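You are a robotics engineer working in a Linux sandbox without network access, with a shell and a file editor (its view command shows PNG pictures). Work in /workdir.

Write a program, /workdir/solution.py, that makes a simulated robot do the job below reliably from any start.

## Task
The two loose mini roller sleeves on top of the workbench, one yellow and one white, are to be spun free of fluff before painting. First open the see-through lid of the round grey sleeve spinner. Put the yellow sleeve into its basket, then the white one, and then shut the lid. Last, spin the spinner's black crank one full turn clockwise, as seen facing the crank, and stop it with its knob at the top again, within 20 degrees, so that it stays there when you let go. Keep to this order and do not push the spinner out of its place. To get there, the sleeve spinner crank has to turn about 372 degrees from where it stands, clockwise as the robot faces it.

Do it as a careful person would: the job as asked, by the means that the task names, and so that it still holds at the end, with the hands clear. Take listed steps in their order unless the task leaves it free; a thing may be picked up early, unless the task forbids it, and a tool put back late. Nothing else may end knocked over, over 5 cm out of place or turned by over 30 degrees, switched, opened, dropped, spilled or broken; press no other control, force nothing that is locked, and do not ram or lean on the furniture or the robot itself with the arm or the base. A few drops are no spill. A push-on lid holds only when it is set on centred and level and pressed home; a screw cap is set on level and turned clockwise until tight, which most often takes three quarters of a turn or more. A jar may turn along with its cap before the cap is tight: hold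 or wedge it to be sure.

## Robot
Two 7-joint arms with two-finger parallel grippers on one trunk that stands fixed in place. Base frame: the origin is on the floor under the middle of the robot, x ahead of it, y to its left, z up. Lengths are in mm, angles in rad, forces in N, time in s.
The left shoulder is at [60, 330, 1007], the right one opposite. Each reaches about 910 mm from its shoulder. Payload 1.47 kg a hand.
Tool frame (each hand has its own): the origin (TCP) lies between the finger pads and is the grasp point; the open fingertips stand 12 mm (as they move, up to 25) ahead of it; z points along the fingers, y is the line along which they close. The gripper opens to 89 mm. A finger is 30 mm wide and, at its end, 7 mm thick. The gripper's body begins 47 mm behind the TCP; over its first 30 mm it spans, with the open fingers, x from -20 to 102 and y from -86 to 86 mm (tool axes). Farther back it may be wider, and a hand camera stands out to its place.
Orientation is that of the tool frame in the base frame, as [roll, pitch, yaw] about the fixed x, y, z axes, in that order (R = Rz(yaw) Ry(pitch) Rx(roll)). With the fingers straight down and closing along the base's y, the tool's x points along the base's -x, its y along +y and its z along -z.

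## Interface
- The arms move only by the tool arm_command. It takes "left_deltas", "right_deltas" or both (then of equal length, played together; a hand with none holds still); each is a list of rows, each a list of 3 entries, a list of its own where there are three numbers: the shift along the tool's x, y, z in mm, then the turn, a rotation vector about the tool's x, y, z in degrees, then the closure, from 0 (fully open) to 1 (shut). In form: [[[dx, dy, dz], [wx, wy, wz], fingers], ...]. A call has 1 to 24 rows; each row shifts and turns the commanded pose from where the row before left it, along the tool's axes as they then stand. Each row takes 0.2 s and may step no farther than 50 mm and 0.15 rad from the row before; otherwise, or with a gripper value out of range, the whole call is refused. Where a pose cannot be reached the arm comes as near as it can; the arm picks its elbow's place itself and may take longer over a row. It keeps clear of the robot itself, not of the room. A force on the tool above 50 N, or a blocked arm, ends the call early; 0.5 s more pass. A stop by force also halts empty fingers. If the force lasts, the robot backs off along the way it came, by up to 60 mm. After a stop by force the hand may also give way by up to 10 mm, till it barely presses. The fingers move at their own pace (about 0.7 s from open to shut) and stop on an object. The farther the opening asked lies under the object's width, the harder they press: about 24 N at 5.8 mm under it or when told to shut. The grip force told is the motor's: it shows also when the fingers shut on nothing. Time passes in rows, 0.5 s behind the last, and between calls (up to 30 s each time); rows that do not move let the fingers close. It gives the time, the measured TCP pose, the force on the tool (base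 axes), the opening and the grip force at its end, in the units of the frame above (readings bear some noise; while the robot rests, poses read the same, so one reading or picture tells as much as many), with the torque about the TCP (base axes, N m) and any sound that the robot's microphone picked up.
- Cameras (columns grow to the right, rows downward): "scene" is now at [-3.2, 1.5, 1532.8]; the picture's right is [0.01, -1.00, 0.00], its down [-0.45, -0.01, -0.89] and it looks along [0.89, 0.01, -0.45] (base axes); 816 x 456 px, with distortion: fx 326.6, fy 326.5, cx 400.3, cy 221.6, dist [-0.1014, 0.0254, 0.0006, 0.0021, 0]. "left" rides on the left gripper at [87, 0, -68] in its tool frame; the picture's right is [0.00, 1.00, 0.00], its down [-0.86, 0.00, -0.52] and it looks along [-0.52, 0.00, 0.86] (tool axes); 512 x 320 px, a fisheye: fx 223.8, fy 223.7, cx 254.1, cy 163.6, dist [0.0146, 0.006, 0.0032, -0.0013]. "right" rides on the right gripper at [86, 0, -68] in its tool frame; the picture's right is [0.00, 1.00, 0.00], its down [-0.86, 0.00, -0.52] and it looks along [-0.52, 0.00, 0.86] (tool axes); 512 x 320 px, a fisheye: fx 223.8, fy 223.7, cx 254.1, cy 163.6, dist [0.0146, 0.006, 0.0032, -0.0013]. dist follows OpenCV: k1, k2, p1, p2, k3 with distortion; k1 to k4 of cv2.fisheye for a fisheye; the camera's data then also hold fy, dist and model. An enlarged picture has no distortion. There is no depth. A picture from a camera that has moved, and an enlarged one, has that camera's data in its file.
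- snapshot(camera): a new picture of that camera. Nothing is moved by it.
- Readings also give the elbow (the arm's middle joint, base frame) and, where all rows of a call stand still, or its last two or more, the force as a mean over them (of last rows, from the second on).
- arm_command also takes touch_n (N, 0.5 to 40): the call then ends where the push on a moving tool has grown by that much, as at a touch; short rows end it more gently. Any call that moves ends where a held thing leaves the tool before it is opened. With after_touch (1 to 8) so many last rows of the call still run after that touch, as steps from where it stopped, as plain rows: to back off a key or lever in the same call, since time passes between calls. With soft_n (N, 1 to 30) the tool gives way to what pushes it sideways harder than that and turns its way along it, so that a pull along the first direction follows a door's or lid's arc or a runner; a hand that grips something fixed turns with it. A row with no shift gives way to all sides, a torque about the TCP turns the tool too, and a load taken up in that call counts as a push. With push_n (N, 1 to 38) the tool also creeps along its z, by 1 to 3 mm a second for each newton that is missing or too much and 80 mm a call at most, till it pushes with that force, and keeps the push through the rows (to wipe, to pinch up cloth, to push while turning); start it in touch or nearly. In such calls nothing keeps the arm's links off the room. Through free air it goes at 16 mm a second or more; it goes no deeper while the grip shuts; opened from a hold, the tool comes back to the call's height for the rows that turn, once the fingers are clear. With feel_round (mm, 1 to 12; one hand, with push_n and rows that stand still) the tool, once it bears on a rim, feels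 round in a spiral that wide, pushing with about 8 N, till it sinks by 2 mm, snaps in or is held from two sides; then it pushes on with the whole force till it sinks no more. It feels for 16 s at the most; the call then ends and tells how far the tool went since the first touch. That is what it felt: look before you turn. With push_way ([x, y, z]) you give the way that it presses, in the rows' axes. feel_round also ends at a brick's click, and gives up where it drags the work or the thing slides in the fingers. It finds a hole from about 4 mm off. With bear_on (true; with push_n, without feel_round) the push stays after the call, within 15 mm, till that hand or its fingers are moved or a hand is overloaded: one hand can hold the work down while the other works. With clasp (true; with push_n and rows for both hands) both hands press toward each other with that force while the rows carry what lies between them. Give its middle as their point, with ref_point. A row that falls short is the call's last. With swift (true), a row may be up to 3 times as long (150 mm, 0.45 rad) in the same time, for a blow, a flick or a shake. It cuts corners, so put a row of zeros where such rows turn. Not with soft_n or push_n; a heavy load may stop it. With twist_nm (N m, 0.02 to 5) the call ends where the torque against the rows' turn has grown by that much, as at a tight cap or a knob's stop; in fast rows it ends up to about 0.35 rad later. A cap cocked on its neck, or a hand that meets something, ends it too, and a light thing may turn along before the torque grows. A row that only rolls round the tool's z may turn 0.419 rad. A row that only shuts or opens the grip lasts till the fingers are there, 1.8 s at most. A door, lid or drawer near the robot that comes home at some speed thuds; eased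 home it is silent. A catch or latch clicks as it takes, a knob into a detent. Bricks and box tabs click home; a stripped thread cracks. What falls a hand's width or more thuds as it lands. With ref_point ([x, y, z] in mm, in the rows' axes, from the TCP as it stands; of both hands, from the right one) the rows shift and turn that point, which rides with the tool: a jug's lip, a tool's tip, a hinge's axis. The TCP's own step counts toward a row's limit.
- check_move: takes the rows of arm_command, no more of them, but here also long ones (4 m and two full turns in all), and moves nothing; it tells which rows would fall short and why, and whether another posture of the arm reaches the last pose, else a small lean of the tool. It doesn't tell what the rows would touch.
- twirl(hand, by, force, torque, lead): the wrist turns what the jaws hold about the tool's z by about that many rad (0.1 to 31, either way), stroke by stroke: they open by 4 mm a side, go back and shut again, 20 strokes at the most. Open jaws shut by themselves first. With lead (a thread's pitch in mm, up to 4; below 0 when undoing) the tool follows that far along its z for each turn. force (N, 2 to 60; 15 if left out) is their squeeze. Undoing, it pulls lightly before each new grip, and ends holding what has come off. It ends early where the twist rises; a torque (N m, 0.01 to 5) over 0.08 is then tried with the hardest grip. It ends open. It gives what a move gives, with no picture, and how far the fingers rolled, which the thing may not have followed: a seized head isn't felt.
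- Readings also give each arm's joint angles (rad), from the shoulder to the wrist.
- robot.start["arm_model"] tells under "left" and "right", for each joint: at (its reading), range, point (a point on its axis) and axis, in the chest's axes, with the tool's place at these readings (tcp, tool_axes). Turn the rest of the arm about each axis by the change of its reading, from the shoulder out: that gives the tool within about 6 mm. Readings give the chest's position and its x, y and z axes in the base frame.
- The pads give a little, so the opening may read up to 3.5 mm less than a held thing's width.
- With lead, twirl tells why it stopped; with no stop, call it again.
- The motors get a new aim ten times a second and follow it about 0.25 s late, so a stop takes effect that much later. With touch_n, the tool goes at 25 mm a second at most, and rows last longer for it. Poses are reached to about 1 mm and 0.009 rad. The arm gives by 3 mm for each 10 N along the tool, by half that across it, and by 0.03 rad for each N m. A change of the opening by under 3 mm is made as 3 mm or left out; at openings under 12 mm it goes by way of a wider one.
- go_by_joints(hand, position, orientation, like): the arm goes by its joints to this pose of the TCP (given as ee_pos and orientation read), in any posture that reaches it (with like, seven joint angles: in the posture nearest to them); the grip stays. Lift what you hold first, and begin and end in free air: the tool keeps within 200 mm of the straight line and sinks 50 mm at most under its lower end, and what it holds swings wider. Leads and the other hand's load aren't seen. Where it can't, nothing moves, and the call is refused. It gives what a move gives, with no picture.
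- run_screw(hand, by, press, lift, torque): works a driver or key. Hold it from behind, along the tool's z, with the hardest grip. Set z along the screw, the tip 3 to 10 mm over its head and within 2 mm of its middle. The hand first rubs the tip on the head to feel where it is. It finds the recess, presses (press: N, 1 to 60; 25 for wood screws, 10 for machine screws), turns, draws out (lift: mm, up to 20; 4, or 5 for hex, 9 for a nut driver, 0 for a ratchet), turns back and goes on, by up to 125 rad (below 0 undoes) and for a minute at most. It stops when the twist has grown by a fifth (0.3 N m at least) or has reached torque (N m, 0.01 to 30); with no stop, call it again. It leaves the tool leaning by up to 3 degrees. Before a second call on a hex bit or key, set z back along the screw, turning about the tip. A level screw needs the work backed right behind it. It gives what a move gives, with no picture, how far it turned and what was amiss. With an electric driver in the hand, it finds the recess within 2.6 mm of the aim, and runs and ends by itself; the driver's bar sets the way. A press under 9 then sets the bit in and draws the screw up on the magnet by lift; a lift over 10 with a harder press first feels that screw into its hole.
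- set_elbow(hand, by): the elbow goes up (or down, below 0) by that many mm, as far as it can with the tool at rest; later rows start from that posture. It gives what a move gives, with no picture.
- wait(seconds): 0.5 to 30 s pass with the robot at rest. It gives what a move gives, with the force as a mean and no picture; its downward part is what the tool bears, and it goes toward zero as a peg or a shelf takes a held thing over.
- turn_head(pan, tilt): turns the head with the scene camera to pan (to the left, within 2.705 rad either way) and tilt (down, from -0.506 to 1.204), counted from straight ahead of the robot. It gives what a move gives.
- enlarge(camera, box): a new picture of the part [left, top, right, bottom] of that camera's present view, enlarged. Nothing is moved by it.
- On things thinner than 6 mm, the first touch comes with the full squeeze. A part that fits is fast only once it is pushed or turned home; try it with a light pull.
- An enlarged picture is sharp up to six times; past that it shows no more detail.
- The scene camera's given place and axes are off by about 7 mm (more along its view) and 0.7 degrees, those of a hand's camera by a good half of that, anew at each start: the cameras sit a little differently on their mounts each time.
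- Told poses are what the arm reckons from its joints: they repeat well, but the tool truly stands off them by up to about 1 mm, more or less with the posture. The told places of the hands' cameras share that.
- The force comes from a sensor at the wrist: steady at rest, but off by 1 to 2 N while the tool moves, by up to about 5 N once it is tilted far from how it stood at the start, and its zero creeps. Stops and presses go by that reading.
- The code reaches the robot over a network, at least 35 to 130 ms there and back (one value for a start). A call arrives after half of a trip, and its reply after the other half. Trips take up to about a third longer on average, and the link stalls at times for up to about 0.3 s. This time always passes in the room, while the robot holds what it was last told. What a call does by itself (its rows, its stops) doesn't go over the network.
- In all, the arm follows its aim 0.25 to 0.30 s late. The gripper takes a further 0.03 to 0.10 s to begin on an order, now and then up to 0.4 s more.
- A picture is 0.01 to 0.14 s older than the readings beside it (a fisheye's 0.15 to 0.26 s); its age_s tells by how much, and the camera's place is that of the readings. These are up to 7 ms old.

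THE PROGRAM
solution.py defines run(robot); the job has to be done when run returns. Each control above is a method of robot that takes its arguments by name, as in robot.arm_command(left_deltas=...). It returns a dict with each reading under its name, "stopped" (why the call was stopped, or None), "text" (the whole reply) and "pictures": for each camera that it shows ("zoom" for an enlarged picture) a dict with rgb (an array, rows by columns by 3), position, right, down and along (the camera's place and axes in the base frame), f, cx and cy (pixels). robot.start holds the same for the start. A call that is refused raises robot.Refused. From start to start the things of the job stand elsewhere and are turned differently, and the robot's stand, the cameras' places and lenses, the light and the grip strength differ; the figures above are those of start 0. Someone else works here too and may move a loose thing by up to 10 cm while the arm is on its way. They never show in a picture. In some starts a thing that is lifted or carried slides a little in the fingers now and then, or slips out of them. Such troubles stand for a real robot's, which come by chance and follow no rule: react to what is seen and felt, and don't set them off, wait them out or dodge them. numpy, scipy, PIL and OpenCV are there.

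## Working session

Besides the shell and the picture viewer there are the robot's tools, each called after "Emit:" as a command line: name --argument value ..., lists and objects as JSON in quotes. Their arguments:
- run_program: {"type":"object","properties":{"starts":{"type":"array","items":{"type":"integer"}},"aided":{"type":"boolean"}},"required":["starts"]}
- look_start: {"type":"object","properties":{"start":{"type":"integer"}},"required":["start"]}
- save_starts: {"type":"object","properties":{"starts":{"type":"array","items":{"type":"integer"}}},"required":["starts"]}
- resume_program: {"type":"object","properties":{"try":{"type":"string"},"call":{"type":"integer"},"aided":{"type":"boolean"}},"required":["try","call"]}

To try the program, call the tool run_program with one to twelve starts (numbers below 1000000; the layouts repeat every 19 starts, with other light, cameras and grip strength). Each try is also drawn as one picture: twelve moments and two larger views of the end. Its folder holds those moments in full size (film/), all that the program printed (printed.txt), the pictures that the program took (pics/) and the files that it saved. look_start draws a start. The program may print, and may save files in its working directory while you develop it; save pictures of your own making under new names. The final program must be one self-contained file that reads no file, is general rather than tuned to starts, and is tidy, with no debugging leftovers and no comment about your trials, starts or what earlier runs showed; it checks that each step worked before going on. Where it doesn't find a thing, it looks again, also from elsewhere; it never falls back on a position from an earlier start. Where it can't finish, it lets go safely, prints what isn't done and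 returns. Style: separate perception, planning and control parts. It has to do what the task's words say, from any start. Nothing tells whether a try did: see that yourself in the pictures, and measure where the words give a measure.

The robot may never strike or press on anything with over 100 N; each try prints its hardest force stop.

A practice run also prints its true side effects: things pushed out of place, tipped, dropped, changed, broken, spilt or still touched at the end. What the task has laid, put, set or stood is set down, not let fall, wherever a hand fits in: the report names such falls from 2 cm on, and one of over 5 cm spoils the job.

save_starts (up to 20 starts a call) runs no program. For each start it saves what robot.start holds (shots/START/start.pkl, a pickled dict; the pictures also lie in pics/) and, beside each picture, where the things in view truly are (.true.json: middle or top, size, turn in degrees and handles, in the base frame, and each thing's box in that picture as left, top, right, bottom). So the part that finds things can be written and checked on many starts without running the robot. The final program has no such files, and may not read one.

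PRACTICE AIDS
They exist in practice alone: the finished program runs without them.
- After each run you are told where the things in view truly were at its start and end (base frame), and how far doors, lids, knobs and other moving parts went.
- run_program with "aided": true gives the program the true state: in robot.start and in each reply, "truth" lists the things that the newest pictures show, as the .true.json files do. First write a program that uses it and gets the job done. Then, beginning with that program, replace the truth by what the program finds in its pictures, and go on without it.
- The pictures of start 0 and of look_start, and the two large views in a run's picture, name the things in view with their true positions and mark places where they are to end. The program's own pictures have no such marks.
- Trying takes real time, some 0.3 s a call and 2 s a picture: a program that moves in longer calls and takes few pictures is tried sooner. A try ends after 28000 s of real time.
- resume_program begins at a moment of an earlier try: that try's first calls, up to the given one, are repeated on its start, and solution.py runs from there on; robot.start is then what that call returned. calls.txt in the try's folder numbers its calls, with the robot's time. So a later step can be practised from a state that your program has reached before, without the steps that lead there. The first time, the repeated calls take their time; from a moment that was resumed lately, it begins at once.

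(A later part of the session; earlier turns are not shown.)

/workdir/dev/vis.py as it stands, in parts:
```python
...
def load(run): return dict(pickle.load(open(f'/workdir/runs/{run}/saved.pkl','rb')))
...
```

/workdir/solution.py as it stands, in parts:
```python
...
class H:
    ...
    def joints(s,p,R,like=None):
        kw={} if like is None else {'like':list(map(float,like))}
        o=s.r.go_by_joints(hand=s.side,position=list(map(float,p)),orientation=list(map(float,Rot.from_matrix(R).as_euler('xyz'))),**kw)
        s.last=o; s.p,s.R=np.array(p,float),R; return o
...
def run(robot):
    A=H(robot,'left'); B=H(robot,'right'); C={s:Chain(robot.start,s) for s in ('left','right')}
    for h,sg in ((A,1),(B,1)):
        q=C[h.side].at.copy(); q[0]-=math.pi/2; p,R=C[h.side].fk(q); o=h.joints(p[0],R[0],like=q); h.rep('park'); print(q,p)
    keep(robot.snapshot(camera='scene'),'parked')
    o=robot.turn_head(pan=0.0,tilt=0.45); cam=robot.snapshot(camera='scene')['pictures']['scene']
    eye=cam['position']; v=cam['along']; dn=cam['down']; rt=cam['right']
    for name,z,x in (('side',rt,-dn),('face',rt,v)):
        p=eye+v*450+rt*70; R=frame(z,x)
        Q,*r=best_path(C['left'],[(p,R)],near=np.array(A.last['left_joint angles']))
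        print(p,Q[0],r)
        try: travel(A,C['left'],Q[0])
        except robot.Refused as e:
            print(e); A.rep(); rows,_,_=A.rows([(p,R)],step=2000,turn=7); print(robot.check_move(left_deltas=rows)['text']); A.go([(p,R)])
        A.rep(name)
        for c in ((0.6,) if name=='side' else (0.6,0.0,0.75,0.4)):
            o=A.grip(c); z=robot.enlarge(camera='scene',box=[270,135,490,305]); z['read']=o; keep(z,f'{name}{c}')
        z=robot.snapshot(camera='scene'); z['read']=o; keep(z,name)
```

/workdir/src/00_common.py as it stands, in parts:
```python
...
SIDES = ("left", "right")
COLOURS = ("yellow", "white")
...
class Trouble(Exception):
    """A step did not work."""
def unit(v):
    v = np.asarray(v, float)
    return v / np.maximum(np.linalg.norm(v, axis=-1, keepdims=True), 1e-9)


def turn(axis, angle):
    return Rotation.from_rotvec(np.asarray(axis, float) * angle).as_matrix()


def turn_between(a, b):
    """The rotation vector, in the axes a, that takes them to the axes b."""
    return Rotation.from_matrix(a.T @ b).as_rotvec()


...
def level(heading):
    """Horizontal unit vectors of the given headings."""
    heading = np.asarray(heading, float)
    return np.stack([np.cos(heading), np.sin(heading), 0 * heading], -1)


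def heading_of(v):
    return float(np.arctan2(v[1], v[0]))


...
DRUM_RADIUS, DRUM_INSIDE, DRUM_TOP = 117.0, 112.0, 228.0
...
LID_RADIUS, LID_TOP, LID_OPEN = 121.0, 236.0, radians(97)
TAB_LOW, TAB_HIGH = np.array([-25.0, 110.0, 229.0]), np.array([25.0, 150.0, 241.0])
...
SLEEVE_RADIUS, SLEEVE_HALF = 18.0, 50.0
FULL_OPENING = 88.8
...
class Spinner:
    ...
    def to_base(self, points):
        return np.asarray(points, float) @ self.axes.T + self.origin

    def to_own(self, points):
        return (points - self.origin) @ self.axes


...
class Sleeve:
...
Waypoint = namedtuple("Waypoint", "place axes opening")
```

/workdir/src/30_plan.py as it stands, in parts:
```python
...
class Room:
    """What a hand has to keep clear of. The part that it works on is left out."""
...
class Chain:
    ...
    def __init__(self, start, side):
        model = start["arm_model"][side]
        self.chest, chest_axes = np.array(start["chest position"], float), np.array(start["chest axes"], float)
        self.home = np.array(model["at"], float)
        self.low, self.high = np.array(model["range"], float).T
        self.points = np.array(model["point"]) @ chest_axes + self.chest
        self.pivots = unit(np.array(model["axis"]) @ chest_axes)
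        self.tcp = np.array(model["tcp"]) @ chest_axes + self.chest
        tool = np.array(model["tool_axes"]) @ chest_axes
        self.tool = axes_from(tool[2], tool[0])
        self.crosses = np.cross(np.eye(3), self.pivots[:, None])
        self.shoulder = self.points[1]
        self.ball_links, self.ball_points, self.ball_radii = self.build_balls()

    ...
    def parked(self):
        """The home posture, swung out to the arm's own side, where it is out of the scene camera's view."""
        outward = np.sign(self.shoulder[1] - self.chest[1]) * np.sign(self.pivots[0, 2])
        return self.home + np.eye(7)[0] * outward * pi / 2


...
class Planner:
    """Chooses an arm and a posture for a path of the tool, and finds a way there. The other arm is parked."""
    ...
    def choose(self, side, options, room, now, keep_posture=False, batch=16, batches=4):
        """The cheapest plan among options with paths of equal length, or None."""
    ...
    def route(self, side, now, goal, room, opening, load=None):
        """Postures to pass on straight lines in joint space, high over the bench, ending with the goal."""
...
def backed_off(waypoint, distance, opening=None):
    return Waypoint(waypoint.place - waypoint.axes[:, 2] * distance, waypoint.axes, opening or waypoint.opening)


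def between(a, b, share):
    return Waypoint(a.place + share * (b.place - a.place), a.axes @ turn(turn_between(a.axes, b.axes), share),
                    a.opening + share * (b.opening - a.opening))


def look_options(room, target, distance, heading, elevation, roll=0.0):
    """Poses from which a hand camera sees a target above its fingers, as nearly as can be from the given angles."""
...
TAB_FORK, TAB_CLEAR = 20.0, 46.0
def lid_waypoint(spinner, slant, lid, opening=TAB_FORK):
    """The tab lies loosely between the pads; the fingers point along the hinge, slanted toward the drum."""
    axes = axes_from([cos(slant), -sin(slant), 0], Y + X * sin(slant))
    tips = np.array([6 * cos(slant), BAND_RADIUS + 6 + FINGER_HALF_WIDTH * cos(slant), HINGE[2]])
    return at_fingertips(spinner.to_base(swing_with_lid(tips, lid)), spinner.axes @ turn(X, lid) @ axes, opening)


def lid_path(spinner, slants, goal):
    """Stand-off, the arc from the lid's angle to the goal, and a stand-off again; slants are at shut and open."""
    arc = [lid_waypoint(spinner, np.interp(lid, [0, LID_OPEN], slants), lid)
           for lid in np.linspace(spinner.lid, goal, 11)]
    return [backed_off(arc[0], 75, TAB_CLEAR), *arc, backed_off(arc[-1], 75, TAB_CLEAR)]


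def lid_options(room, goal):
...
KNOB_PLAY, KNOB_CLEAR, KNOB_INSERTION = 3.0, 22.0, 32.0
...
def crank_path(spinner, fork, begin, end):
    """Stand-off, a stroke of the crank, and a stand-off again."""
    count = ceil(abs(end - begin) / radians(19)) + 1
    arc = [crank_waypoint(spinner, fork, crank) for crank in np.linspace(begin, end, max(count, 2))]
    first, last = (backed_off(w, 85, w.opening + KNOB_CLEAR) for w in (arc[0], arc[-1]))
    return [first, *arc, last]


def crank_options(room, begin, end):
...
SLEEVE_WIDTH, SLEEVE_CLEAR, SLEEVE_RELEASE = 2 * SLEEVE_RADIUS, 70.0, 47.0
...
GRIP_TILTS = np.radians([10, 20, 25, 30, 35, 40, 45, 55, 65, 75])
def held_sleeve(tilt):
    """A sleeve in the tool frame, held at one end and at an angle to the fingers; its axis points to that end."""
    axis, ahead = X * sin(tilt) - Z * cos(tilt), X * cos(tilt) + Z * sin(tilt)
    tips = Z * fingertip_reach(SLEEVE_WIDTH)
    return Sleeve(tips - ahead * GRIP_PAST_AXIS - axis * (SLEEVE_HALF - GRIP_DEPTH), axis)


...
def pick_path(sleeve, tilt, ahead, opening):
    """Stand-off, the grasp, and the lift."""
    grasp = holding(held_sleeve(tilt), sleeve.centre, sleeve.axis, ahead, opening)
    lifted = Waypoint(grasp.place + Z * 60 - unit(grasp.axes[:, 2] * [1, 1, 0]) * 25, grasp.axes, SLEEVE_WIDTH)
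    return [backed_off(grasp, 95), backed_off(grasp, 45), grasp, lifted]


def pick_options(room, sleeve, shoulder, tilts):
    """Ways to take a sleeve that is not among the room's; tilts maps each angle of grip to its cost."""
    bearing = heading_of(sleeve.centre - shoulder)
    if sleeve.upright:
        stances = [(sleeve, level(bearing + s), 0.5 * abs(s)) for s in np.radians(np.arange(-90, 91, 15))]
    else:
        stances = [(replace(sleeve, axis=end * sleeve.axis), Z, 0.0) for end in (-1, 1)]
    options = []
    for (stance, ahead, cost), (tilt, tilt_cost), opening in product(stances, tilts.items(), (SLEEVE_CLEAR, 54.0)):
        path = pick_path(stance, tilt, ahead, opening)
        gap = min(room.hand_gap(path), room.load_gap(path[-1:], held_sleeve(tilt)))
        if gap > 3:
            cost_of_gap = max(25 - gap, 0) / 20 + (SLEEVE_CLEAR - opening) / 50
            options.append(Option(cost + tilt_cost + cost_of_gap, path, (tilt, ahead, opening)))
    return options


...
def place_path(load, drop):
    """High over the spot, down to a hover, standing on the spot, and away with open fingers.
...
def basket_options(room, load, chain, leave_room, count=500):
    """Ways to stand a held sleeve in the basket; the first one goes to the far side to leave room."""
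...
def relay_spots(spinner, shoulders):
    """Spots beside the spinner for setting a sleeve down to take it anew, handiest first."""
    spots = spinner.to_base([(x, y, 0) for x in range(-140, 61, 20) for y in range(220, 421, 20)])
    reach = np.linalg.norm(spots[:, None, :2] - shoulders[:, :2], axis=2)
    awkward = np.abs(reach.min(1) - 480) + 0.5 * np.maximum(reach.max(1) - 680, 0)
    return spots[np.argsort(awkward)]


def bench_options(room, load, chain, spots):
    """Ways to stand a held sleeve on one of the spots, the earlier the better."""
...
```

```bash
cd /workdir && cat > src/40_control.py <<'EOF'
# ======================================================================================================
# Control
# ======================================================================================================

MOST_ROWS = 24


class Arm:
    """Moves one arm and its fingers. Every move starts from the measured pose."""

    def __init__(self, robot, side, chain):
        self.robot, self.side, self.chain = robot, side, chain
        self.read(robot.start)
        self.opening = self.width

    def read(self, reply):
        self.place = np.array(reply[f"{self.side}_ee_pos"], float)
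        self.axes = Rotation.from_euler("xyz", reply[f"{self.side}_orientation"]).as_matrix()
        self.joints = np.array(reply[f"{self.side}_joint angles"], float)
        self.width = reply[f"{self.side}_grip_width"]
        self.stopped = reply["stopped"]

    @property
    def pose(self):
        return Waypoint(self.place, self.axes, self.width)

    def rest(self):
        self.read(self.robot.wait(seconds=0.5))

    def rows(self, path, step, swing, opening):
        """Rows through the waypoints, with their openings unless one is given for all."""
        points = [Waypoint(self.place, self.axes, self.opening)]
        for waypoint in path:
            last = points[-1]
            count = ceil(max(np.linalg.norm(waypoint.place - last.place) / step,
                             np.linalg.norm(turn_between(last.axes, waypoint.axes)) / swing, 1))
            points += [between(last, waypoint, (index + 1) / count) for index in range(count)]
        return [[(a.axes.T @ (b.place - a.place)).tolist(), np.degrees(turn_between(a.axes, b.axes)).tolist(),
                 float(np.clip(1 - (b.opening if opening is None else opening) / FULL_OPENING, 0, 1))]
                for a, b in zip(points, points[1:])]

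    def can_follow(self, path):
        rows = self.rows(path, np.inf, np.inf, self.opening)
        return "every row is in reach" in self.robot.check_move(**{f"{self.side}_deltas": rows})["text"]

    def follow(self, path, step=25.0, swing=0.1, opening=None, touch=None):
        """Runs through the waypoints, and tells whether it got to the last one."""
        rows = self.rows(path, step, swing, opening)
        guard = {"touch_n": touch} if touch else {}
        for first in range(0, len(rows), MOST_ROWS):
            self.read(self.robot.arm_command(**{f"{self.side}_deltas": rows[first:first + MOST_ROWS]}, **guard))
            if self.stopped:
                self.opening = self.width if opening is None else opening
                return False
        self.opening = path[-1].opening if opening is None else opening
        return (np.linalg.norm(path[-1].place - self.place) < 5
                and np.linalg.norm(turn_between(self.axes, path[-1].axes)) < 0.05)

    def grip(self, opening):
        """Drives the fingers to an opening, and tells the one at which they stand."""
        self.follow([self.pose] * 2, opening=opening)
        return self.width

    def back_off(self, distance):
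        self.follow([backed_off(self.pose, distance)], opening=self.opening)

    def travel(self, postures):
        """Goes through the postures by the joints, in legs short enough to stay on the straight way."""
        for goal in postures:
            count = ceil(np.abs(goal - self.joints)[:6].max() / 0.9 + 1e-6)
            for joints in np.linspace(self.joints, goal, count + 1)[1:]:
                self.go_to_posture(joints)

    def go_to_posture(self, joints):
        place, axes = (part[0] for part in self.chain.pose(joints))
        try:
            self.read(self.robot.go_by_joints(hand=self.side, position=place.tolist(), like=joints.tolist(),
                                              orientation=Rotation.from_matrix(axes).as_euler("xyz").tolist()))
        except self.robot.Refused:
            on_the_way = zip(*self.chain.pose(np.linspace(self.joints, joints, 6)[1:]))
            self.follow([Waypoint(*pose, self.opening) for pose in on_the_way], 40, 0.14, self.opening)
        if self.stopped:
            raise Trouble(f"the {self.side} arm was stopped on its way: {self.stopped}")
EOF
cat > src/50_job.py <<'EOF'
# ======================================================================================================
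# The job
# ======================================================================================================

TRIES = 5
SURVEY_ANGLES = np.radians([(-35, 55, -45), (35, 55, 45), (0, 35, 0)])
TAB_THICKNESS = TAB_HIGH[2] - TAB_LOW[2]
FULL_TURN, CRANK_TOLERANCE = 2 * pi, radians(6)


class Job:
    def __init__(self, robot):
        self.planner = Planner(robot.start)
        self.arms = {side: Arm(robot, side, self.planner.chains[side]) for side in SIDES}
        self.eyes = Eyes(robot)
        self.spinner = None
        self.sleeves = {}
        self.load = None

    def steps(self):
        return [("finding the spinner", self.survey),
                ("opening the lid", lambda: self.swing_lid(LID_OPEN)),
                ("putting the yellow sleeve in", lambda: self.put_in("yellow")),
                ("putting the white sleeve in", lambda: self.put_in("white")),
                ("shutting the lid", lambda: self.swing_lid(0.0)),
                ("turning the crank", self.turn_crank)]

    # ---- getting about

    def room(self, without=None):
        return Room(self.spinner, tuple(sleeve for colour, sleeve in self.sleeves.items() if colour != without))

    def best_plan(self, options_for, room):
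        """The cheapest plan of either arm, or None; options_for gives the options of an arm's chain."""
        plans = [self.planner.choose(side, options_for(arm.chain), room, arm.joints) for side, arm in self.arms.items()]
        return min(filter(None, plans), key=lambda plan: plan.cost, default=None)

    def move(self, arm, joints):
        if np.abs(joints - arm.joints).max() < 0.1:
            return
        if self.spinner is None:
            arm.travel([joints])
        else:
            arm.travel(self.planner.route(arm.side, arm.joints, joints, self.room(), arm.width, self.load))

    def park(self, sides=SIDES):
        for side in sides:
            self.move(self.arms[side], self.arms[side].chain.parked())

    def go_to_start(self, plan):
        """Takes the plan's arm to the plan's first waypoint."""
        arm = self.arms[plan.side]
        self.park([side for side in SIDES if side != plan.side])
        self.move(arm, plan.joints[0])
        arm.follow(plan.path[:1], opening=0.0 if self.load else plan.path[0].opening)
        return arm

    # ---- looking

    def survey(self):
        """Finds the spinner, then sees it from several sides, which also shows how the cameras sit."""
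        self.park()
        self.spinner, view = self.eyes.find_spinner()
        self.note_sleeves()
        views = [view]
        for side, (heading, elevation, roll) in product(SIDES, SURVEY_ANGLES):
            room, middle = self.room(), self.spinner.origin + Z * 110
            options = look_options(room, middle, 400, self.spinner.yaw + heading, elevation, roll)
            plan = self.planner.choose(side, options, room, self.arms[side].joints)
            if plan:
                arm = self.go_to_start(plan)
                views.append(self.eyes.hand_view(arm, middle, 230))
        self.spinner = self.eyes.calibrate(views, self.spinner)

    def note_sleeves(self):
        self.sleeves.update(self.eyes.find_sleeves(self.spinner))

    def overlook(self):
        """Clears the view and takes stock with the scene camera."""
        self.park()
        self.spinner = self.eyes.track_from_head(self.spinner)
        self.note_sleeves()

    def spinner_as_planned(self, arm):
        """Looks at the spinner with a hand camera, and tells whether it is about where it was."""
        before = self.spinner
        self.spinner = self.eyes.track_from_hand(arm, before)
        return (np.linalg.norm(self.spinner.origin - before.origin) < 10 and abs(self.spinner.yaw - before.yaw) < 0.06
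                and abs(self.spinner.crank - before.crank) < 0.25 and abs(self.spinner.lid - before.lid) < 0.1)

    # ---- the lid

    def swing_lid(self, goal):
        for _ in range(TRIES):
            self.overlook()
            if abs(self.spinner.lid - goal) < (radians(9) if goal else radians(1.5)):
                return
            room = self.room()
            for end in (goal, (goal + self.spinner.lid) / 2):
                options = lid_options(room, end)
                plan = self.best_plan(lambda chain: options, replace(room, with_lid=False))
                if plan:
                    self.carry_lid(plan, end)
                    break
            else:
                raise Trouble("the lid is out of reach")
        raise Trouble("the lid does not stay where it is put")

    def carry_lid(self, plan, end):
        arm = self.go_to_start(plan)
        if not self.spinner_as_planned(arm):
            return
        stand_off, first, *arc, away = lid_path(self.spinner, plan.detail, end)
        if not arm.can_follow([stand_off, first, *arc]):
            return
        if arm.follow([stand_off, first], opening=TAB_CLEAR, touch=8):
            arm.grip(TAB_FORK)
            if arm.follow(arc, step=15, swing=0.06):
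                self.spinner = replace(self.spinner, lid=end)
                if end == 0:
                    arm.follow([lid_waypoint(self.spinner, plan.detail[0], radians(-2.5))], step=2, touch=5)
                    arm.follow(arc[-1:])
        arm.grip(TAB_CLEAR)
        arm.back_off(75)

    # ---- the sleeves

    def in_basket(self, colour):
        return colour in self.sleeves and np.hypot(*self.spinner.to_own(self.sleeves[colour].centre)[:2]) < DRUM_INSIDE

    def put_in(self, colour):
        for _ in range(2 * TRIES):
            self.overlook()
            if self.in_basket(colour):
                return
            plan, direct = self.plan_pick(colour)
            arm = self.go_to_start(plan)
            if self.pick(arm, colour, plan):
                self.set_down(arm, colour, direct)
        raise Trouble(f"the {colour} sleeve could not be brought into the basket")

    def plan_basket(self, side, load, colour, count=500):
        room, arm = self.room(without=colour), self.arms[side]
        options = basket_options(room, load, arm.chain, colour == COLOURS[0], count)
        return self.planner.choose(side, options, room, arm.joints)

    def plan_pick(self, colour):
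        """A plan for taking a sleeve, and whether that grip will do for the basket."""
        room, sleeve = self.room(without=colour), self.sleeves[colour]
        costs = {}
        for side, arm in self.arms.items():
            plans = {tilt: self.plan_basket(side, held_sleeve(tilt), colour, 200) for tilt in GRIP_TILTS[:7]}
            costs[arm.chain] = {tilt: plan.cost for tilt, plan in plans.items() if plan}
        plan = self.best_plan(lambda chain: pick_options(room, sleeve, chain.shoulder, costs[chain]), room)
        if plan:
            return plan, True
        any_tilt = {tilt: abs(tilt - radians(35)) for tilt in GRIP_TILTS}
        plan = self.best_plan(lambda chain: pick_options(room, sleeve, chain.shoulder, any_tilt), room)
        if plan is None:
            raise Trouble(f"the {colour} sleeve is out of reach")
        return plan, False

    def pick(self, arm, colour, plan):
        """Closes in on a sleeve with a look at each stop, and tells whether it is held and lifted."""
        tilt, ahead, opening, sleeve = plan.detail
        for stop in (1, 2):
            seen = self.eyes.sleeve_from_hand(arm, colour, sleeve, self.spinner)
            if seen is None or np.linalg.norm(seen.centre - sleeve.centre) > 12:
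                arm.follow(plan.path[:1])
                return False
            sleeve = seen
            path = pick_path(sleeve, tilt, ahead, opening)
            if not arm.follow(path[stop:stop + 1], step=15):
                arm.back_off(70)
                return False
        if abs(arm.grip(0.0) - SLEEVE_WIDTH) > 7:
            arm.grip(opening)
            arm.back_off(95)
            return False
        del self.sleeves[colour]
        self.load = held_sleeve(tilt)
        arm.follow(path[3:], step=15, opening=0.0)
        return self.still_held(arm, colour)

    def still_held(self, arm, colour):
        """Sees how the sleeve lies in the fingers now; opens them if it is gone."""
        arm.rest()
        held = abs(arm.width - SLEEVE_WIDTH) < 7
        self.load = self.eyes.load_in_hand(arm, colour, self.load) if held else None
        if not held:
            arm.grip(SLEEVE_RELEASE)
        return held

    def plan_bench(self, side, load):
        room, arm = self.room(), self.arms[side]
        shoulders = np.array([chain.shoulder for chain in self.planner.chains.values()])
        spots = self.eyes.bare_spots(relay_spots(self.spinner, shoulders))
        return self.planner.choose(side, bench_options(room, load, arm.chain, spots), room, arm.joints)

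    def set_down(self, arm, colour, into_basket):
        """Stands the held sleeve in the basket, or on the bench where it has to be taken anew."""
        plan = (into_basket and self.plan_basket(arm.side, self.load, colour)) or self.plan_bench(arm.side, self.load)
        if plan is None:
            raise Trouble(f"there is no way to set the {colour} sleeve down")
        drop = plan.detail
        self.go_to_start(plan)
        if not self.still_held(arm, colour):
            return
        self.spinner_as_planned(arm)
        arm.follow(place_path(self.load, drop)[:5], step=15, opening=0.0, touch=6)
        if self.still_held(arm, colour):
            down = place_path(self.load, drop)[5]
            arm.follow([down._replace(place=down.place - Z * 12)], step=2, opening=0.0, touch=3)
            arm.grip(SLEEVE_RELEASE)
            self.sleeves[colour], self.load = Sleeve(drop.foot + Z * SLEEVE_HALF, Z), None
        arm.follow([backed_off(arm.pose, 40), backed_off(arm.pose, 120)], step=15, opening=SLEEVE_RELEASE)
        self.eyes.hand_view(arm, drop.foot + Z * SLEEVE_HALF, 120)

    # ---- the crank

    def turn_crank(self):
        """Turns the crank in two strokes. It rests only at the bottom and at the top, so it is let go only there."""
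        for _ in range(2 * TRIES):
            self.overlook()
            begin = self.spinner.crank
            if abs(FULL_TURN - begin) < CRANK_TOLERANCE:
                return
            end = min(pi * np.floor(begin / pi + 1.3), FULL_TURN)
            whole_turns = FULL_TURN * np.floor((begin + end) / 2 / FULL_TURN)
            room = self.room()
            options = crank_options(room, begin - whole_turns, end - whole_turns)
            plan = self.best_plan(lambda chain: options, room)
            if plan is None:
                raise Trouble("the crank is out of reach")
            self.stroke(plan, end, whole_turns)
        raise Trouble("the crank does not stay at the top")

    def stroke(self, plan, end, whole_turns):
        arm = self.go_to_start(plan)
        if not self.spinner_as_planned(arm):
            return
        stand_off, first, *arc, away = crank_path(self.spinner, plan.detail, self.spinner.crank - whole_turns,
                                                  end - whole_turns)
        if not arm.can_follow([stand_off, first, *arc]):
            return
        if arm.follow([stand_off, first], opening=stand_off.opening, touch=8):
            arm.grip(first.opening)
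            arm.follow(arc[:-1], step=6, swing=0.12, touch=14) and arm.follow(arc[-1:], step=2, touch=14)
            self.spinner = replace(self.spinner, crank=end)
            arm.rest()
        arm.grip(arm.opening + KNOB_CLEAR)
        arm.back_off(85)
        self.spinner_as_planned(arm)

    def let_go(self):
        pass


def run(robot):
    job = Job(robot)
    steps = job.steps()
    for index, (_, step) in enumerate(steps):
        try:
            step()
        except (Trouble, robot.Refused) as trouble:
            print(f"Not done: {', '.join(name for name, _ in steps[index:])}. Reason: {trouble}.")
            job.let_go()
            return
    print("Done: both sleeves are in the spinner, its lid is shut and its crank has gone round once.")
EOF
sed -i 's/options.append(Option(cost + tilt_cost + cost_of_gap, path, (tilt, ahead, opening)))/options.append(Option(cost + tilt_cost + cost_of_gap, path, (tilt, ahead, opening, stance)))/' src/30_plan.py
cat > dev/hooks.py <<'EOF'


# ---------------- development hooks
import json, time, sys
np.set_printoptions(precision=2, suppress=True, linewidth=200)
def brief(truth):
    out=[]
    for t in truth or []:
        n=t['name'].split()[-1]
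        if n=='sleeve': out.append(f"sl{[round(v) for v in t['centre']]}t{t.get('tilt')}")
        elif n=='spinner': out.append(f"sp{[round(v) for v in t['centre']]}y{t.get('yaw')}")
        elif n in('lid','crank'): out.append(f"{n}{t['now']}")
    return ' '.join(out)
class Proxy:
    def __init__(s, robot):
        s.r=robot; s.start=robot.start; s.Refused=robot.Refused; s.n=0; s.truth=robot.start.get('truth'); s.last=robot.start; s.log=[]; s.t0=time.process_time()
    def __getattr__(s, name):
        def call(**kw):
            f=sys._getframe(1); who=[]
            while f and len(who)<6:
                who.append(f.f_code.co_name); f=f.f_back
            who='<'.join(w for w in who if w not in('<lambda>','run','_run','<module>'))
            s.n+=1
            try: o=getattr(s.r,name)(**kw)
            except s.Refused as e:
                print(s.n,name,who,'REFUSED',e); raise
            if o.get('truth') is not None: s.truth=o['truth']
            if 'left_ee_pos' in o: s.last=o
            side=kw.get('hand') or ('left' if 'left_deltas' in kw else 'right' if 'right_deltas' in kw else None)
            line=f"{s.n} t={o.get('t')} cpu={time.process_time()-s.t0:.0f} {name} {who}"
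            if name=='check_move': line+=' '+o['text'][:300].replace('\n',' ')
            elif side:
                line+=f" {side[0]} p={o[side+'_ee_pos']} F={o[side+'_contact_force']} w={o[side+'_grip_width']} q={np.array(o[side+'_joint angles'])}"
                if name=='go_by_joints': line+=f" dq={np.abs(np.array(o[side+'_joint angles'])-kw['like']).max():.2f}"
            if o.get('stopped'): line+=' STOPPED '+o['stopped']
            for k in o:
                if 'sound' in k and o[k]: line+=f' SOUND {o[k]}'
            if name in('snapshot','enlarge'):
                line+=' '+brief(o.get('truth'))
                s.log.append(dict(n=s.n,call=name,who=who,kw={k:(v if isinstance(v,str) else list(map(float,v))) for k,v in kw.items()},truth=o.get('truth'),
                    state={k:v for k,v in s.last.items() if k.startswith(('left','right','head'))}))
                json.dump(s.log,open('log.json','w'),default=lambda a:np.asarray(a).tolist())
            print(line)
            return o
        return call
_run=run
_gts=Job.go_to_start
def gts(self,plan):
    d=plan.detail
    if isinstance(d,Drop): d=(d.foot.round(),np.degrees(d[1:4]).round(),round(d.short))
    elif isinstance(d,(Fork,np.ndarray)): d=np.degrees(d).round()
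    elif d: d=(round(np.degrees(d[0])),d[1],d[2])
    print('PLAN',plan.side,round(plan.cost,2),d,plan.joints[0],plan.joints[-2] if len(plan.joints)>1 else '')
    return _gts(self,plan)
Job.go_to_start=gts
def run(robot):
    _run(Proxy(robot))
EOF
cat > dev/stub.py <<'EOF'
class Eyes:
    def __init__(s, robot):
        s.robot=robot; s.known={}
    def things(s, end): return [t for t in s.robot.truth or [] if t['name'].endswith(end)]
    def spin(s, old=None):
        c=s.things('crank'); l=s.things('lid')
        sp=old
        if c:
            c=c[0]; yaw=heading_of(c['axis']) if old is None else old.yaw
            if old is None: yaw=np.round(yaw/(pi/4))*pi/4
            o=np.array(c['pivot'])-turn(Z,yaw)@[-130,20,75]
            sp=Spinner(o,yaw,radians(c['now']-180),old.lid if old else 0)
        if l: sp=replace(sp,lid=radians(l[0]['now']))
        return sp
    def box(s, pic, target, radius):
        d=np.array([pic['right'],pic['down'],pic['along']])@(target-np.array(pic['position']))
        a=np.arcsin(min(radius/np.linalg.norm(d),0.8))
        if pic.get('model')=='fisheye':
            uv=unit(d[:2])*np.arctan2(np.hypot(*d[:2]),d[2])*pic['f']; h=a*pic['f']
        else:
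            uv=d[:2]/d[2]*pic['f']; h=np.tan(a)*pic['f']
        uv+=[pic['cx'],pic['cy']]; H,W=pic['rgb'].shape[:2]
        return [int(np.clip(v,0,m)) for v,m in zip((uv[0]-h,uv[1]-h,uv[0]+h,uv[1]+h),(W,H,W,H))]
    def view(s, cam, target=None, radius=None):
        pic=s.robot.snapshot(camera=cam)['pictures'][cam]; truth=s.robot.truth
        if target is not None:
            try: s.robot.enlarge(camera=cam,box=s.box(pic,target,radius))
            except s.robot.Refused: pass
        s.robot.truth=truth
        return pic
    def find_spinner(s):
        s.robot.wait(seconds=0.5)
        pic=s.view('scene'); sp=s.spin(); s.robot.enlarge(camera='scene',box=s.box(pic,sp.origin+Z*110,250))
        s.view('scene',sp.to_base([0,330,50]),300)
        return sp,None
    def hand_view(s, arm, target, radius):
        return s.view(arm.side,target,radius)
    def calibrate(s, views, sp): return sp
    def as_sleeve(s,t):
        tilt=radians(t['tilt']); return Sleeve(np.array(t['centre']),Z if tilt<0.5 else level(radians(t['yaw'])))
    def sleeves(s):
        L=[s.as_sleeve(t) for t in s.things('sleeve')]
        if len(L)==2: s.known=dict(zip(COLOURS,L)); return dict(s.known)
        if len(L)==1:
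            c=min(s.known,key=lambda c:np.linalg.norm(s.known[c].centre-L[0].centre)); s.known[c]=L[0]; return {c:L[0]}
        return {}
    def find_sleeves(s, sp): return s.sleeves()
    def track_from_head(s, sp):
        s.robot.wait(seconds=0.5); s.view('scene',sp.origin+Z*200,330); return s.spin(sp)
    def track_from_hand(s, arm, sp):
        s.view(arm.side); return s.spin(sp)
    def sleeve_from_hand(s, arm, colour, sleeve, sp):
        s.view(arm.side,sleeve.centre,80); return s.sleeves().get(colour)
    def load_in_hand(s, arm, colour, load):
        s.view(arm.side,arm.place+arm.axes@load.centre,70)
        L=[t for t in s.things('sleeve') if np.linalg.norm(t['centre']-arm.place)<90]
        if L:
            t=min(L,key=lambda t:np.linalg.norm(t['centre']-arm.place-arm.axes@load.centre))
            print('LOAD expected',load.centre,'true',arm.axes.T@(t['centre']-arm.place),'tilt',t['tilt'],'expected',round(np.degrees(np.arccos((arm.axes@load.axis)[2]))))
            s.known[colour]=s.as_sleeve(t)
        return load
    def bare_spots(s, spots): return spots
EOF
cat > dev/build.sh <<'EOF'
#!/bin/bash
# build.sh stub|dev|final
cd /workdir
join() { for f in "$@"; do cat $f; printf '\n\n'; done; }
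case $1 in
 stub) join src/00_common.py dev/stub.py src/30_plan.py src/40_control.py src/50_job.py dev/hooks.py > solution.py;;
 dev) join src/*.py dev/hooks.py > solution.py;;
 final) join src/*.py | python3 -c "import sys; sys.stdout.write(sys.stdin.read().rstrip()+'\n')" > solution.py;;
esac
python3 -c "import ast; ast.parse(open('solution.py').read())" && wc -l solution.py
EOF
chmod +x dev/build.sh; dev/build.sh stub
```

```text
1155 solution.py
```

Emit:
run_program --starts '[0]' --aided true

```text
start 0: the program ran to its end; ended at 361 s after 242 calls; force stops 0; side effects: none; picture: runs/011_start0/film.png
truly, at the start (base frame, mm): sleeve spinner lid middle [640.0, -89.0, 1112.0], turned to -0.0 degrees (shut 0.0, open 100.0); new mini sleeve middle [632.0, 286.0, 930.0], turned 51.0 degrees; new mini sleeve middle [665.0, 363.0, 930.0], turned 146.0 degrees; sleeve spinner crank middle [481.0, -72.0, 993.0], turned to 168.0 degrees (shut 0.0, open 360.0); sleeve spinner basket middle [640.0, -100.0, 1014.0], turned to 1008.0 degrees (shut 0.0, open 360.0)
truly, at the end (base frame, mm): sleeve spinner lid middle [640.0, -243.0, 1256.0], turned to 96.4 degrees (shut 0.0, open 100.0); new mini sleeve middle [634.0, 288.0, 930.0], turned 48.0 degrees; new mini sleeve middle [665.0, 363.0, 930.0], turned 146.0 degrees; sleeve spinner crank middle [481.0, -72.0, 993.0], turned to 168.0 degrees (shut 0.0, open 360.0); batten frame left screw middle [820.0, 420.0, 934.0], turned to -0.0 degrees (shut 0.0, open 1440.0); batten frame left screw shank middle [820.0, 420.0, 924.0], slid to 0.0 (shut 0.0, open 12.0); batten frame middle [820.0, 500.0, 900.0], turned 90.0 degrees; sleeve spinner basket middle [640.0, -100.0, 1014.0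], turned to 1007.8 degrees (shut 0.0, open 360.0); sleeve spinner middle [640.0, -95.0, 994.0], turned -180.0 degrees; batten frame right screw middle [820.0, 580.0, 934.0], turned to -0.0 degrees (shut 0.0, open 1440.0); batten frame right screw shank middle [820.0, 580.0, 924.0], slid to 0.0 (shut 0.0, open 12.0); filler spreader middle [940.0, 150.0, 888.0], turned 95.0 degrees; dusting brush middle [965.0, 400.0, 890.0], turned 93.0 degrees
truly, parts that move: sleeve spinner lid turns from 0 (shut) to 100 (open) degrees: -0 at the start, -0 to 96.4 on the way, 96.4 at the end; sleeve spinner crank turns from 0 (shut) to 360 (open) degrees: 168 at the start, 168 to 168 on the way, 168 at the end; sleeve spinner basket turns from 0 (shut) to 360 (open) degrees: 1008 at the start, 1007.8 to 1008 on the way, 1007.8 at the end; batten frame left screw turns from 0 (shut) to 1440 (open) degrees: -0 at the start, -0 to -0 on the way, -0 at the end; sleeve spinner basket turns from 0 (shut) to 360 (open) degrees: 1008 at the start, 1007.8 to 1008 on the way, 1007.8 at the end; batten frame left screw shank slides from 0 (shut) to 12 (open) mm: 0 at the start, 0 to 0 on the way, 0 at the end; batten frame right screw turns from 0 (shut) to 1440 (open) degrees: -0 at the start, -0 to -0 on the way, -0 at the end; batten frame right screw shank slides from 0 (shut) to 12 (open) mm: 0 at the start, 0 to 0 on the way, 0 at the end
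9 t=None cpu=61 enlarge view<track_from_head<overlook<put_in lid96.4 sl[633, 287, 930]t0 sl[665, 363, 930]t0 crank168.0
PLAN left 1.14 (30, array([0.98, 0.19, 0.  ]), 70.0) [ 0.34 -0.19 -0.18  2.19 -0.33  0.67  0.55] [ 0.32  0.05 -0.22  2.18 -0.32  0.44  0.54]
230 t=349.2 cpu=68 go_by_joints go_to_posture<travel<move<go_to_start<gts<put_in l p=[354.6, 521.3, 1248.3] F=[0.1, -0.3, 0.2] w=69.6 q=[ 0.08 -0.54 -0.29  1.77 -0.41  1.67 -1.39] dq=0.02
231 t=351.1 cpu=68 go_by_joints go_to_posture<travel<move<go_to_start<gts<put_in l p=[508.5, 418.8, 1161.2] F=[-0.1, -0.1, 0.4] w=69.6 q=[ 0.22 -0.37 -0.25  1.98 -0.37  1.17 -0.42] dq=0.01
232 t=353.0 cpu=68 go_by_joints go_to_posture<travel<move<go_to_start<gts<put_in l p=[580.9, 277.1, 1052.7] F=[-0.2, 0.1, 0.0] w=69.6 q=[ 0.28 -0.19 -0.13  2.19 -0.32  0.67  0.55] dq=0.06
233 t=353.9 cpu=68 arm_command follow<go_to_start<gts<put_in l p=[579.5, 277.0, 1053.9] F=[-0.4, -0.3, -0.3] w=69.6 q=[ 0.29 -0.2  -0.13  2.19 -0.31  0.67  0.53]
234 t=None cpu=68 snapshot view<sleeve_from_hand<pick<put_in lid96.4 sl[633, 287, 930]t0 sl[665, 363, 930]t0 crank168.0 sp[640, -95, 994]y-180.0
235 t=None cpu=68 enlarge view<sleeve_from_hand<pick<put_in lid96.4 sl[633, 287, 930]t0 sl[665, 363, 930]t0 crank168.0 sp[640, -95, 994]y-180.0
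236 t=355.5 cpu=68 arm_command follow<pick<put_in l p=[605.4, 282.4, 1009.3] F=[0.1, -0.2, 0.0] w=69.6 q=[ 0.27 -0.07 -0.14  2.19 -0.32  0.55  0.55]
237 t=None cpu=68 snapshot view<sleeve_from_hand<pick<put_in lid96.4 sl[633, 287, 930]t0 sl[665, 363, 930]t0 crank168.0 sp[640, -95, 994]y-180.0
238 t=None cpu=68 enlarge view<sleeve_from_hand<pick<put_in lid96.4 sl[633, 287, 930]t0 sl[665, 363, 930]t0 crank168.0 sp[640, -95, 994]y-180.0
239 t=356.9 cpu=68 arm_command follow<pick<put_in l p=[627.2, 285.1, 970.6] F=[-0.3, 0.0, 0.0] w=69.6 q=[ 0.25  0.05 -0.15  2.17 -0.31  0.44  0.54]
240 t=358.3 cpu=68 arm_command follow<grip<pick<put_in l p=[627.0, 285.1, 971.4] F=[-1.2, 0.3, 2.5] w=22.3 q=[ 0.25  0.04 -0.15  2.17 -0.31  0.44  0.53]
241 t=359.7 cpu=68 arm_command follow<grip<pick<put_in l p=[626.5, 285.0, 970.2] F=[-0.3, -0.2, -0.1] w=69.6 q=[ 0.26  0.04 -0.15  2.17 -0.31  0.44  0.54]
242 t=361.3 cpu=68 arm_command follow<back_off<pick<put_in l p=[579.7, 276.9, 1052.9] F=[-0.2, -0.1, 0.4] w=69.6 q=[ 0.27 -0.19 -0.12  2.19 -0.3   0.67  0.53]
Not done: putting the yellow sleeve in, putting the white sleeve in, shutting the lid, turning the crank. Reason: the yellow sleeve could not be brought into the basket.
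```

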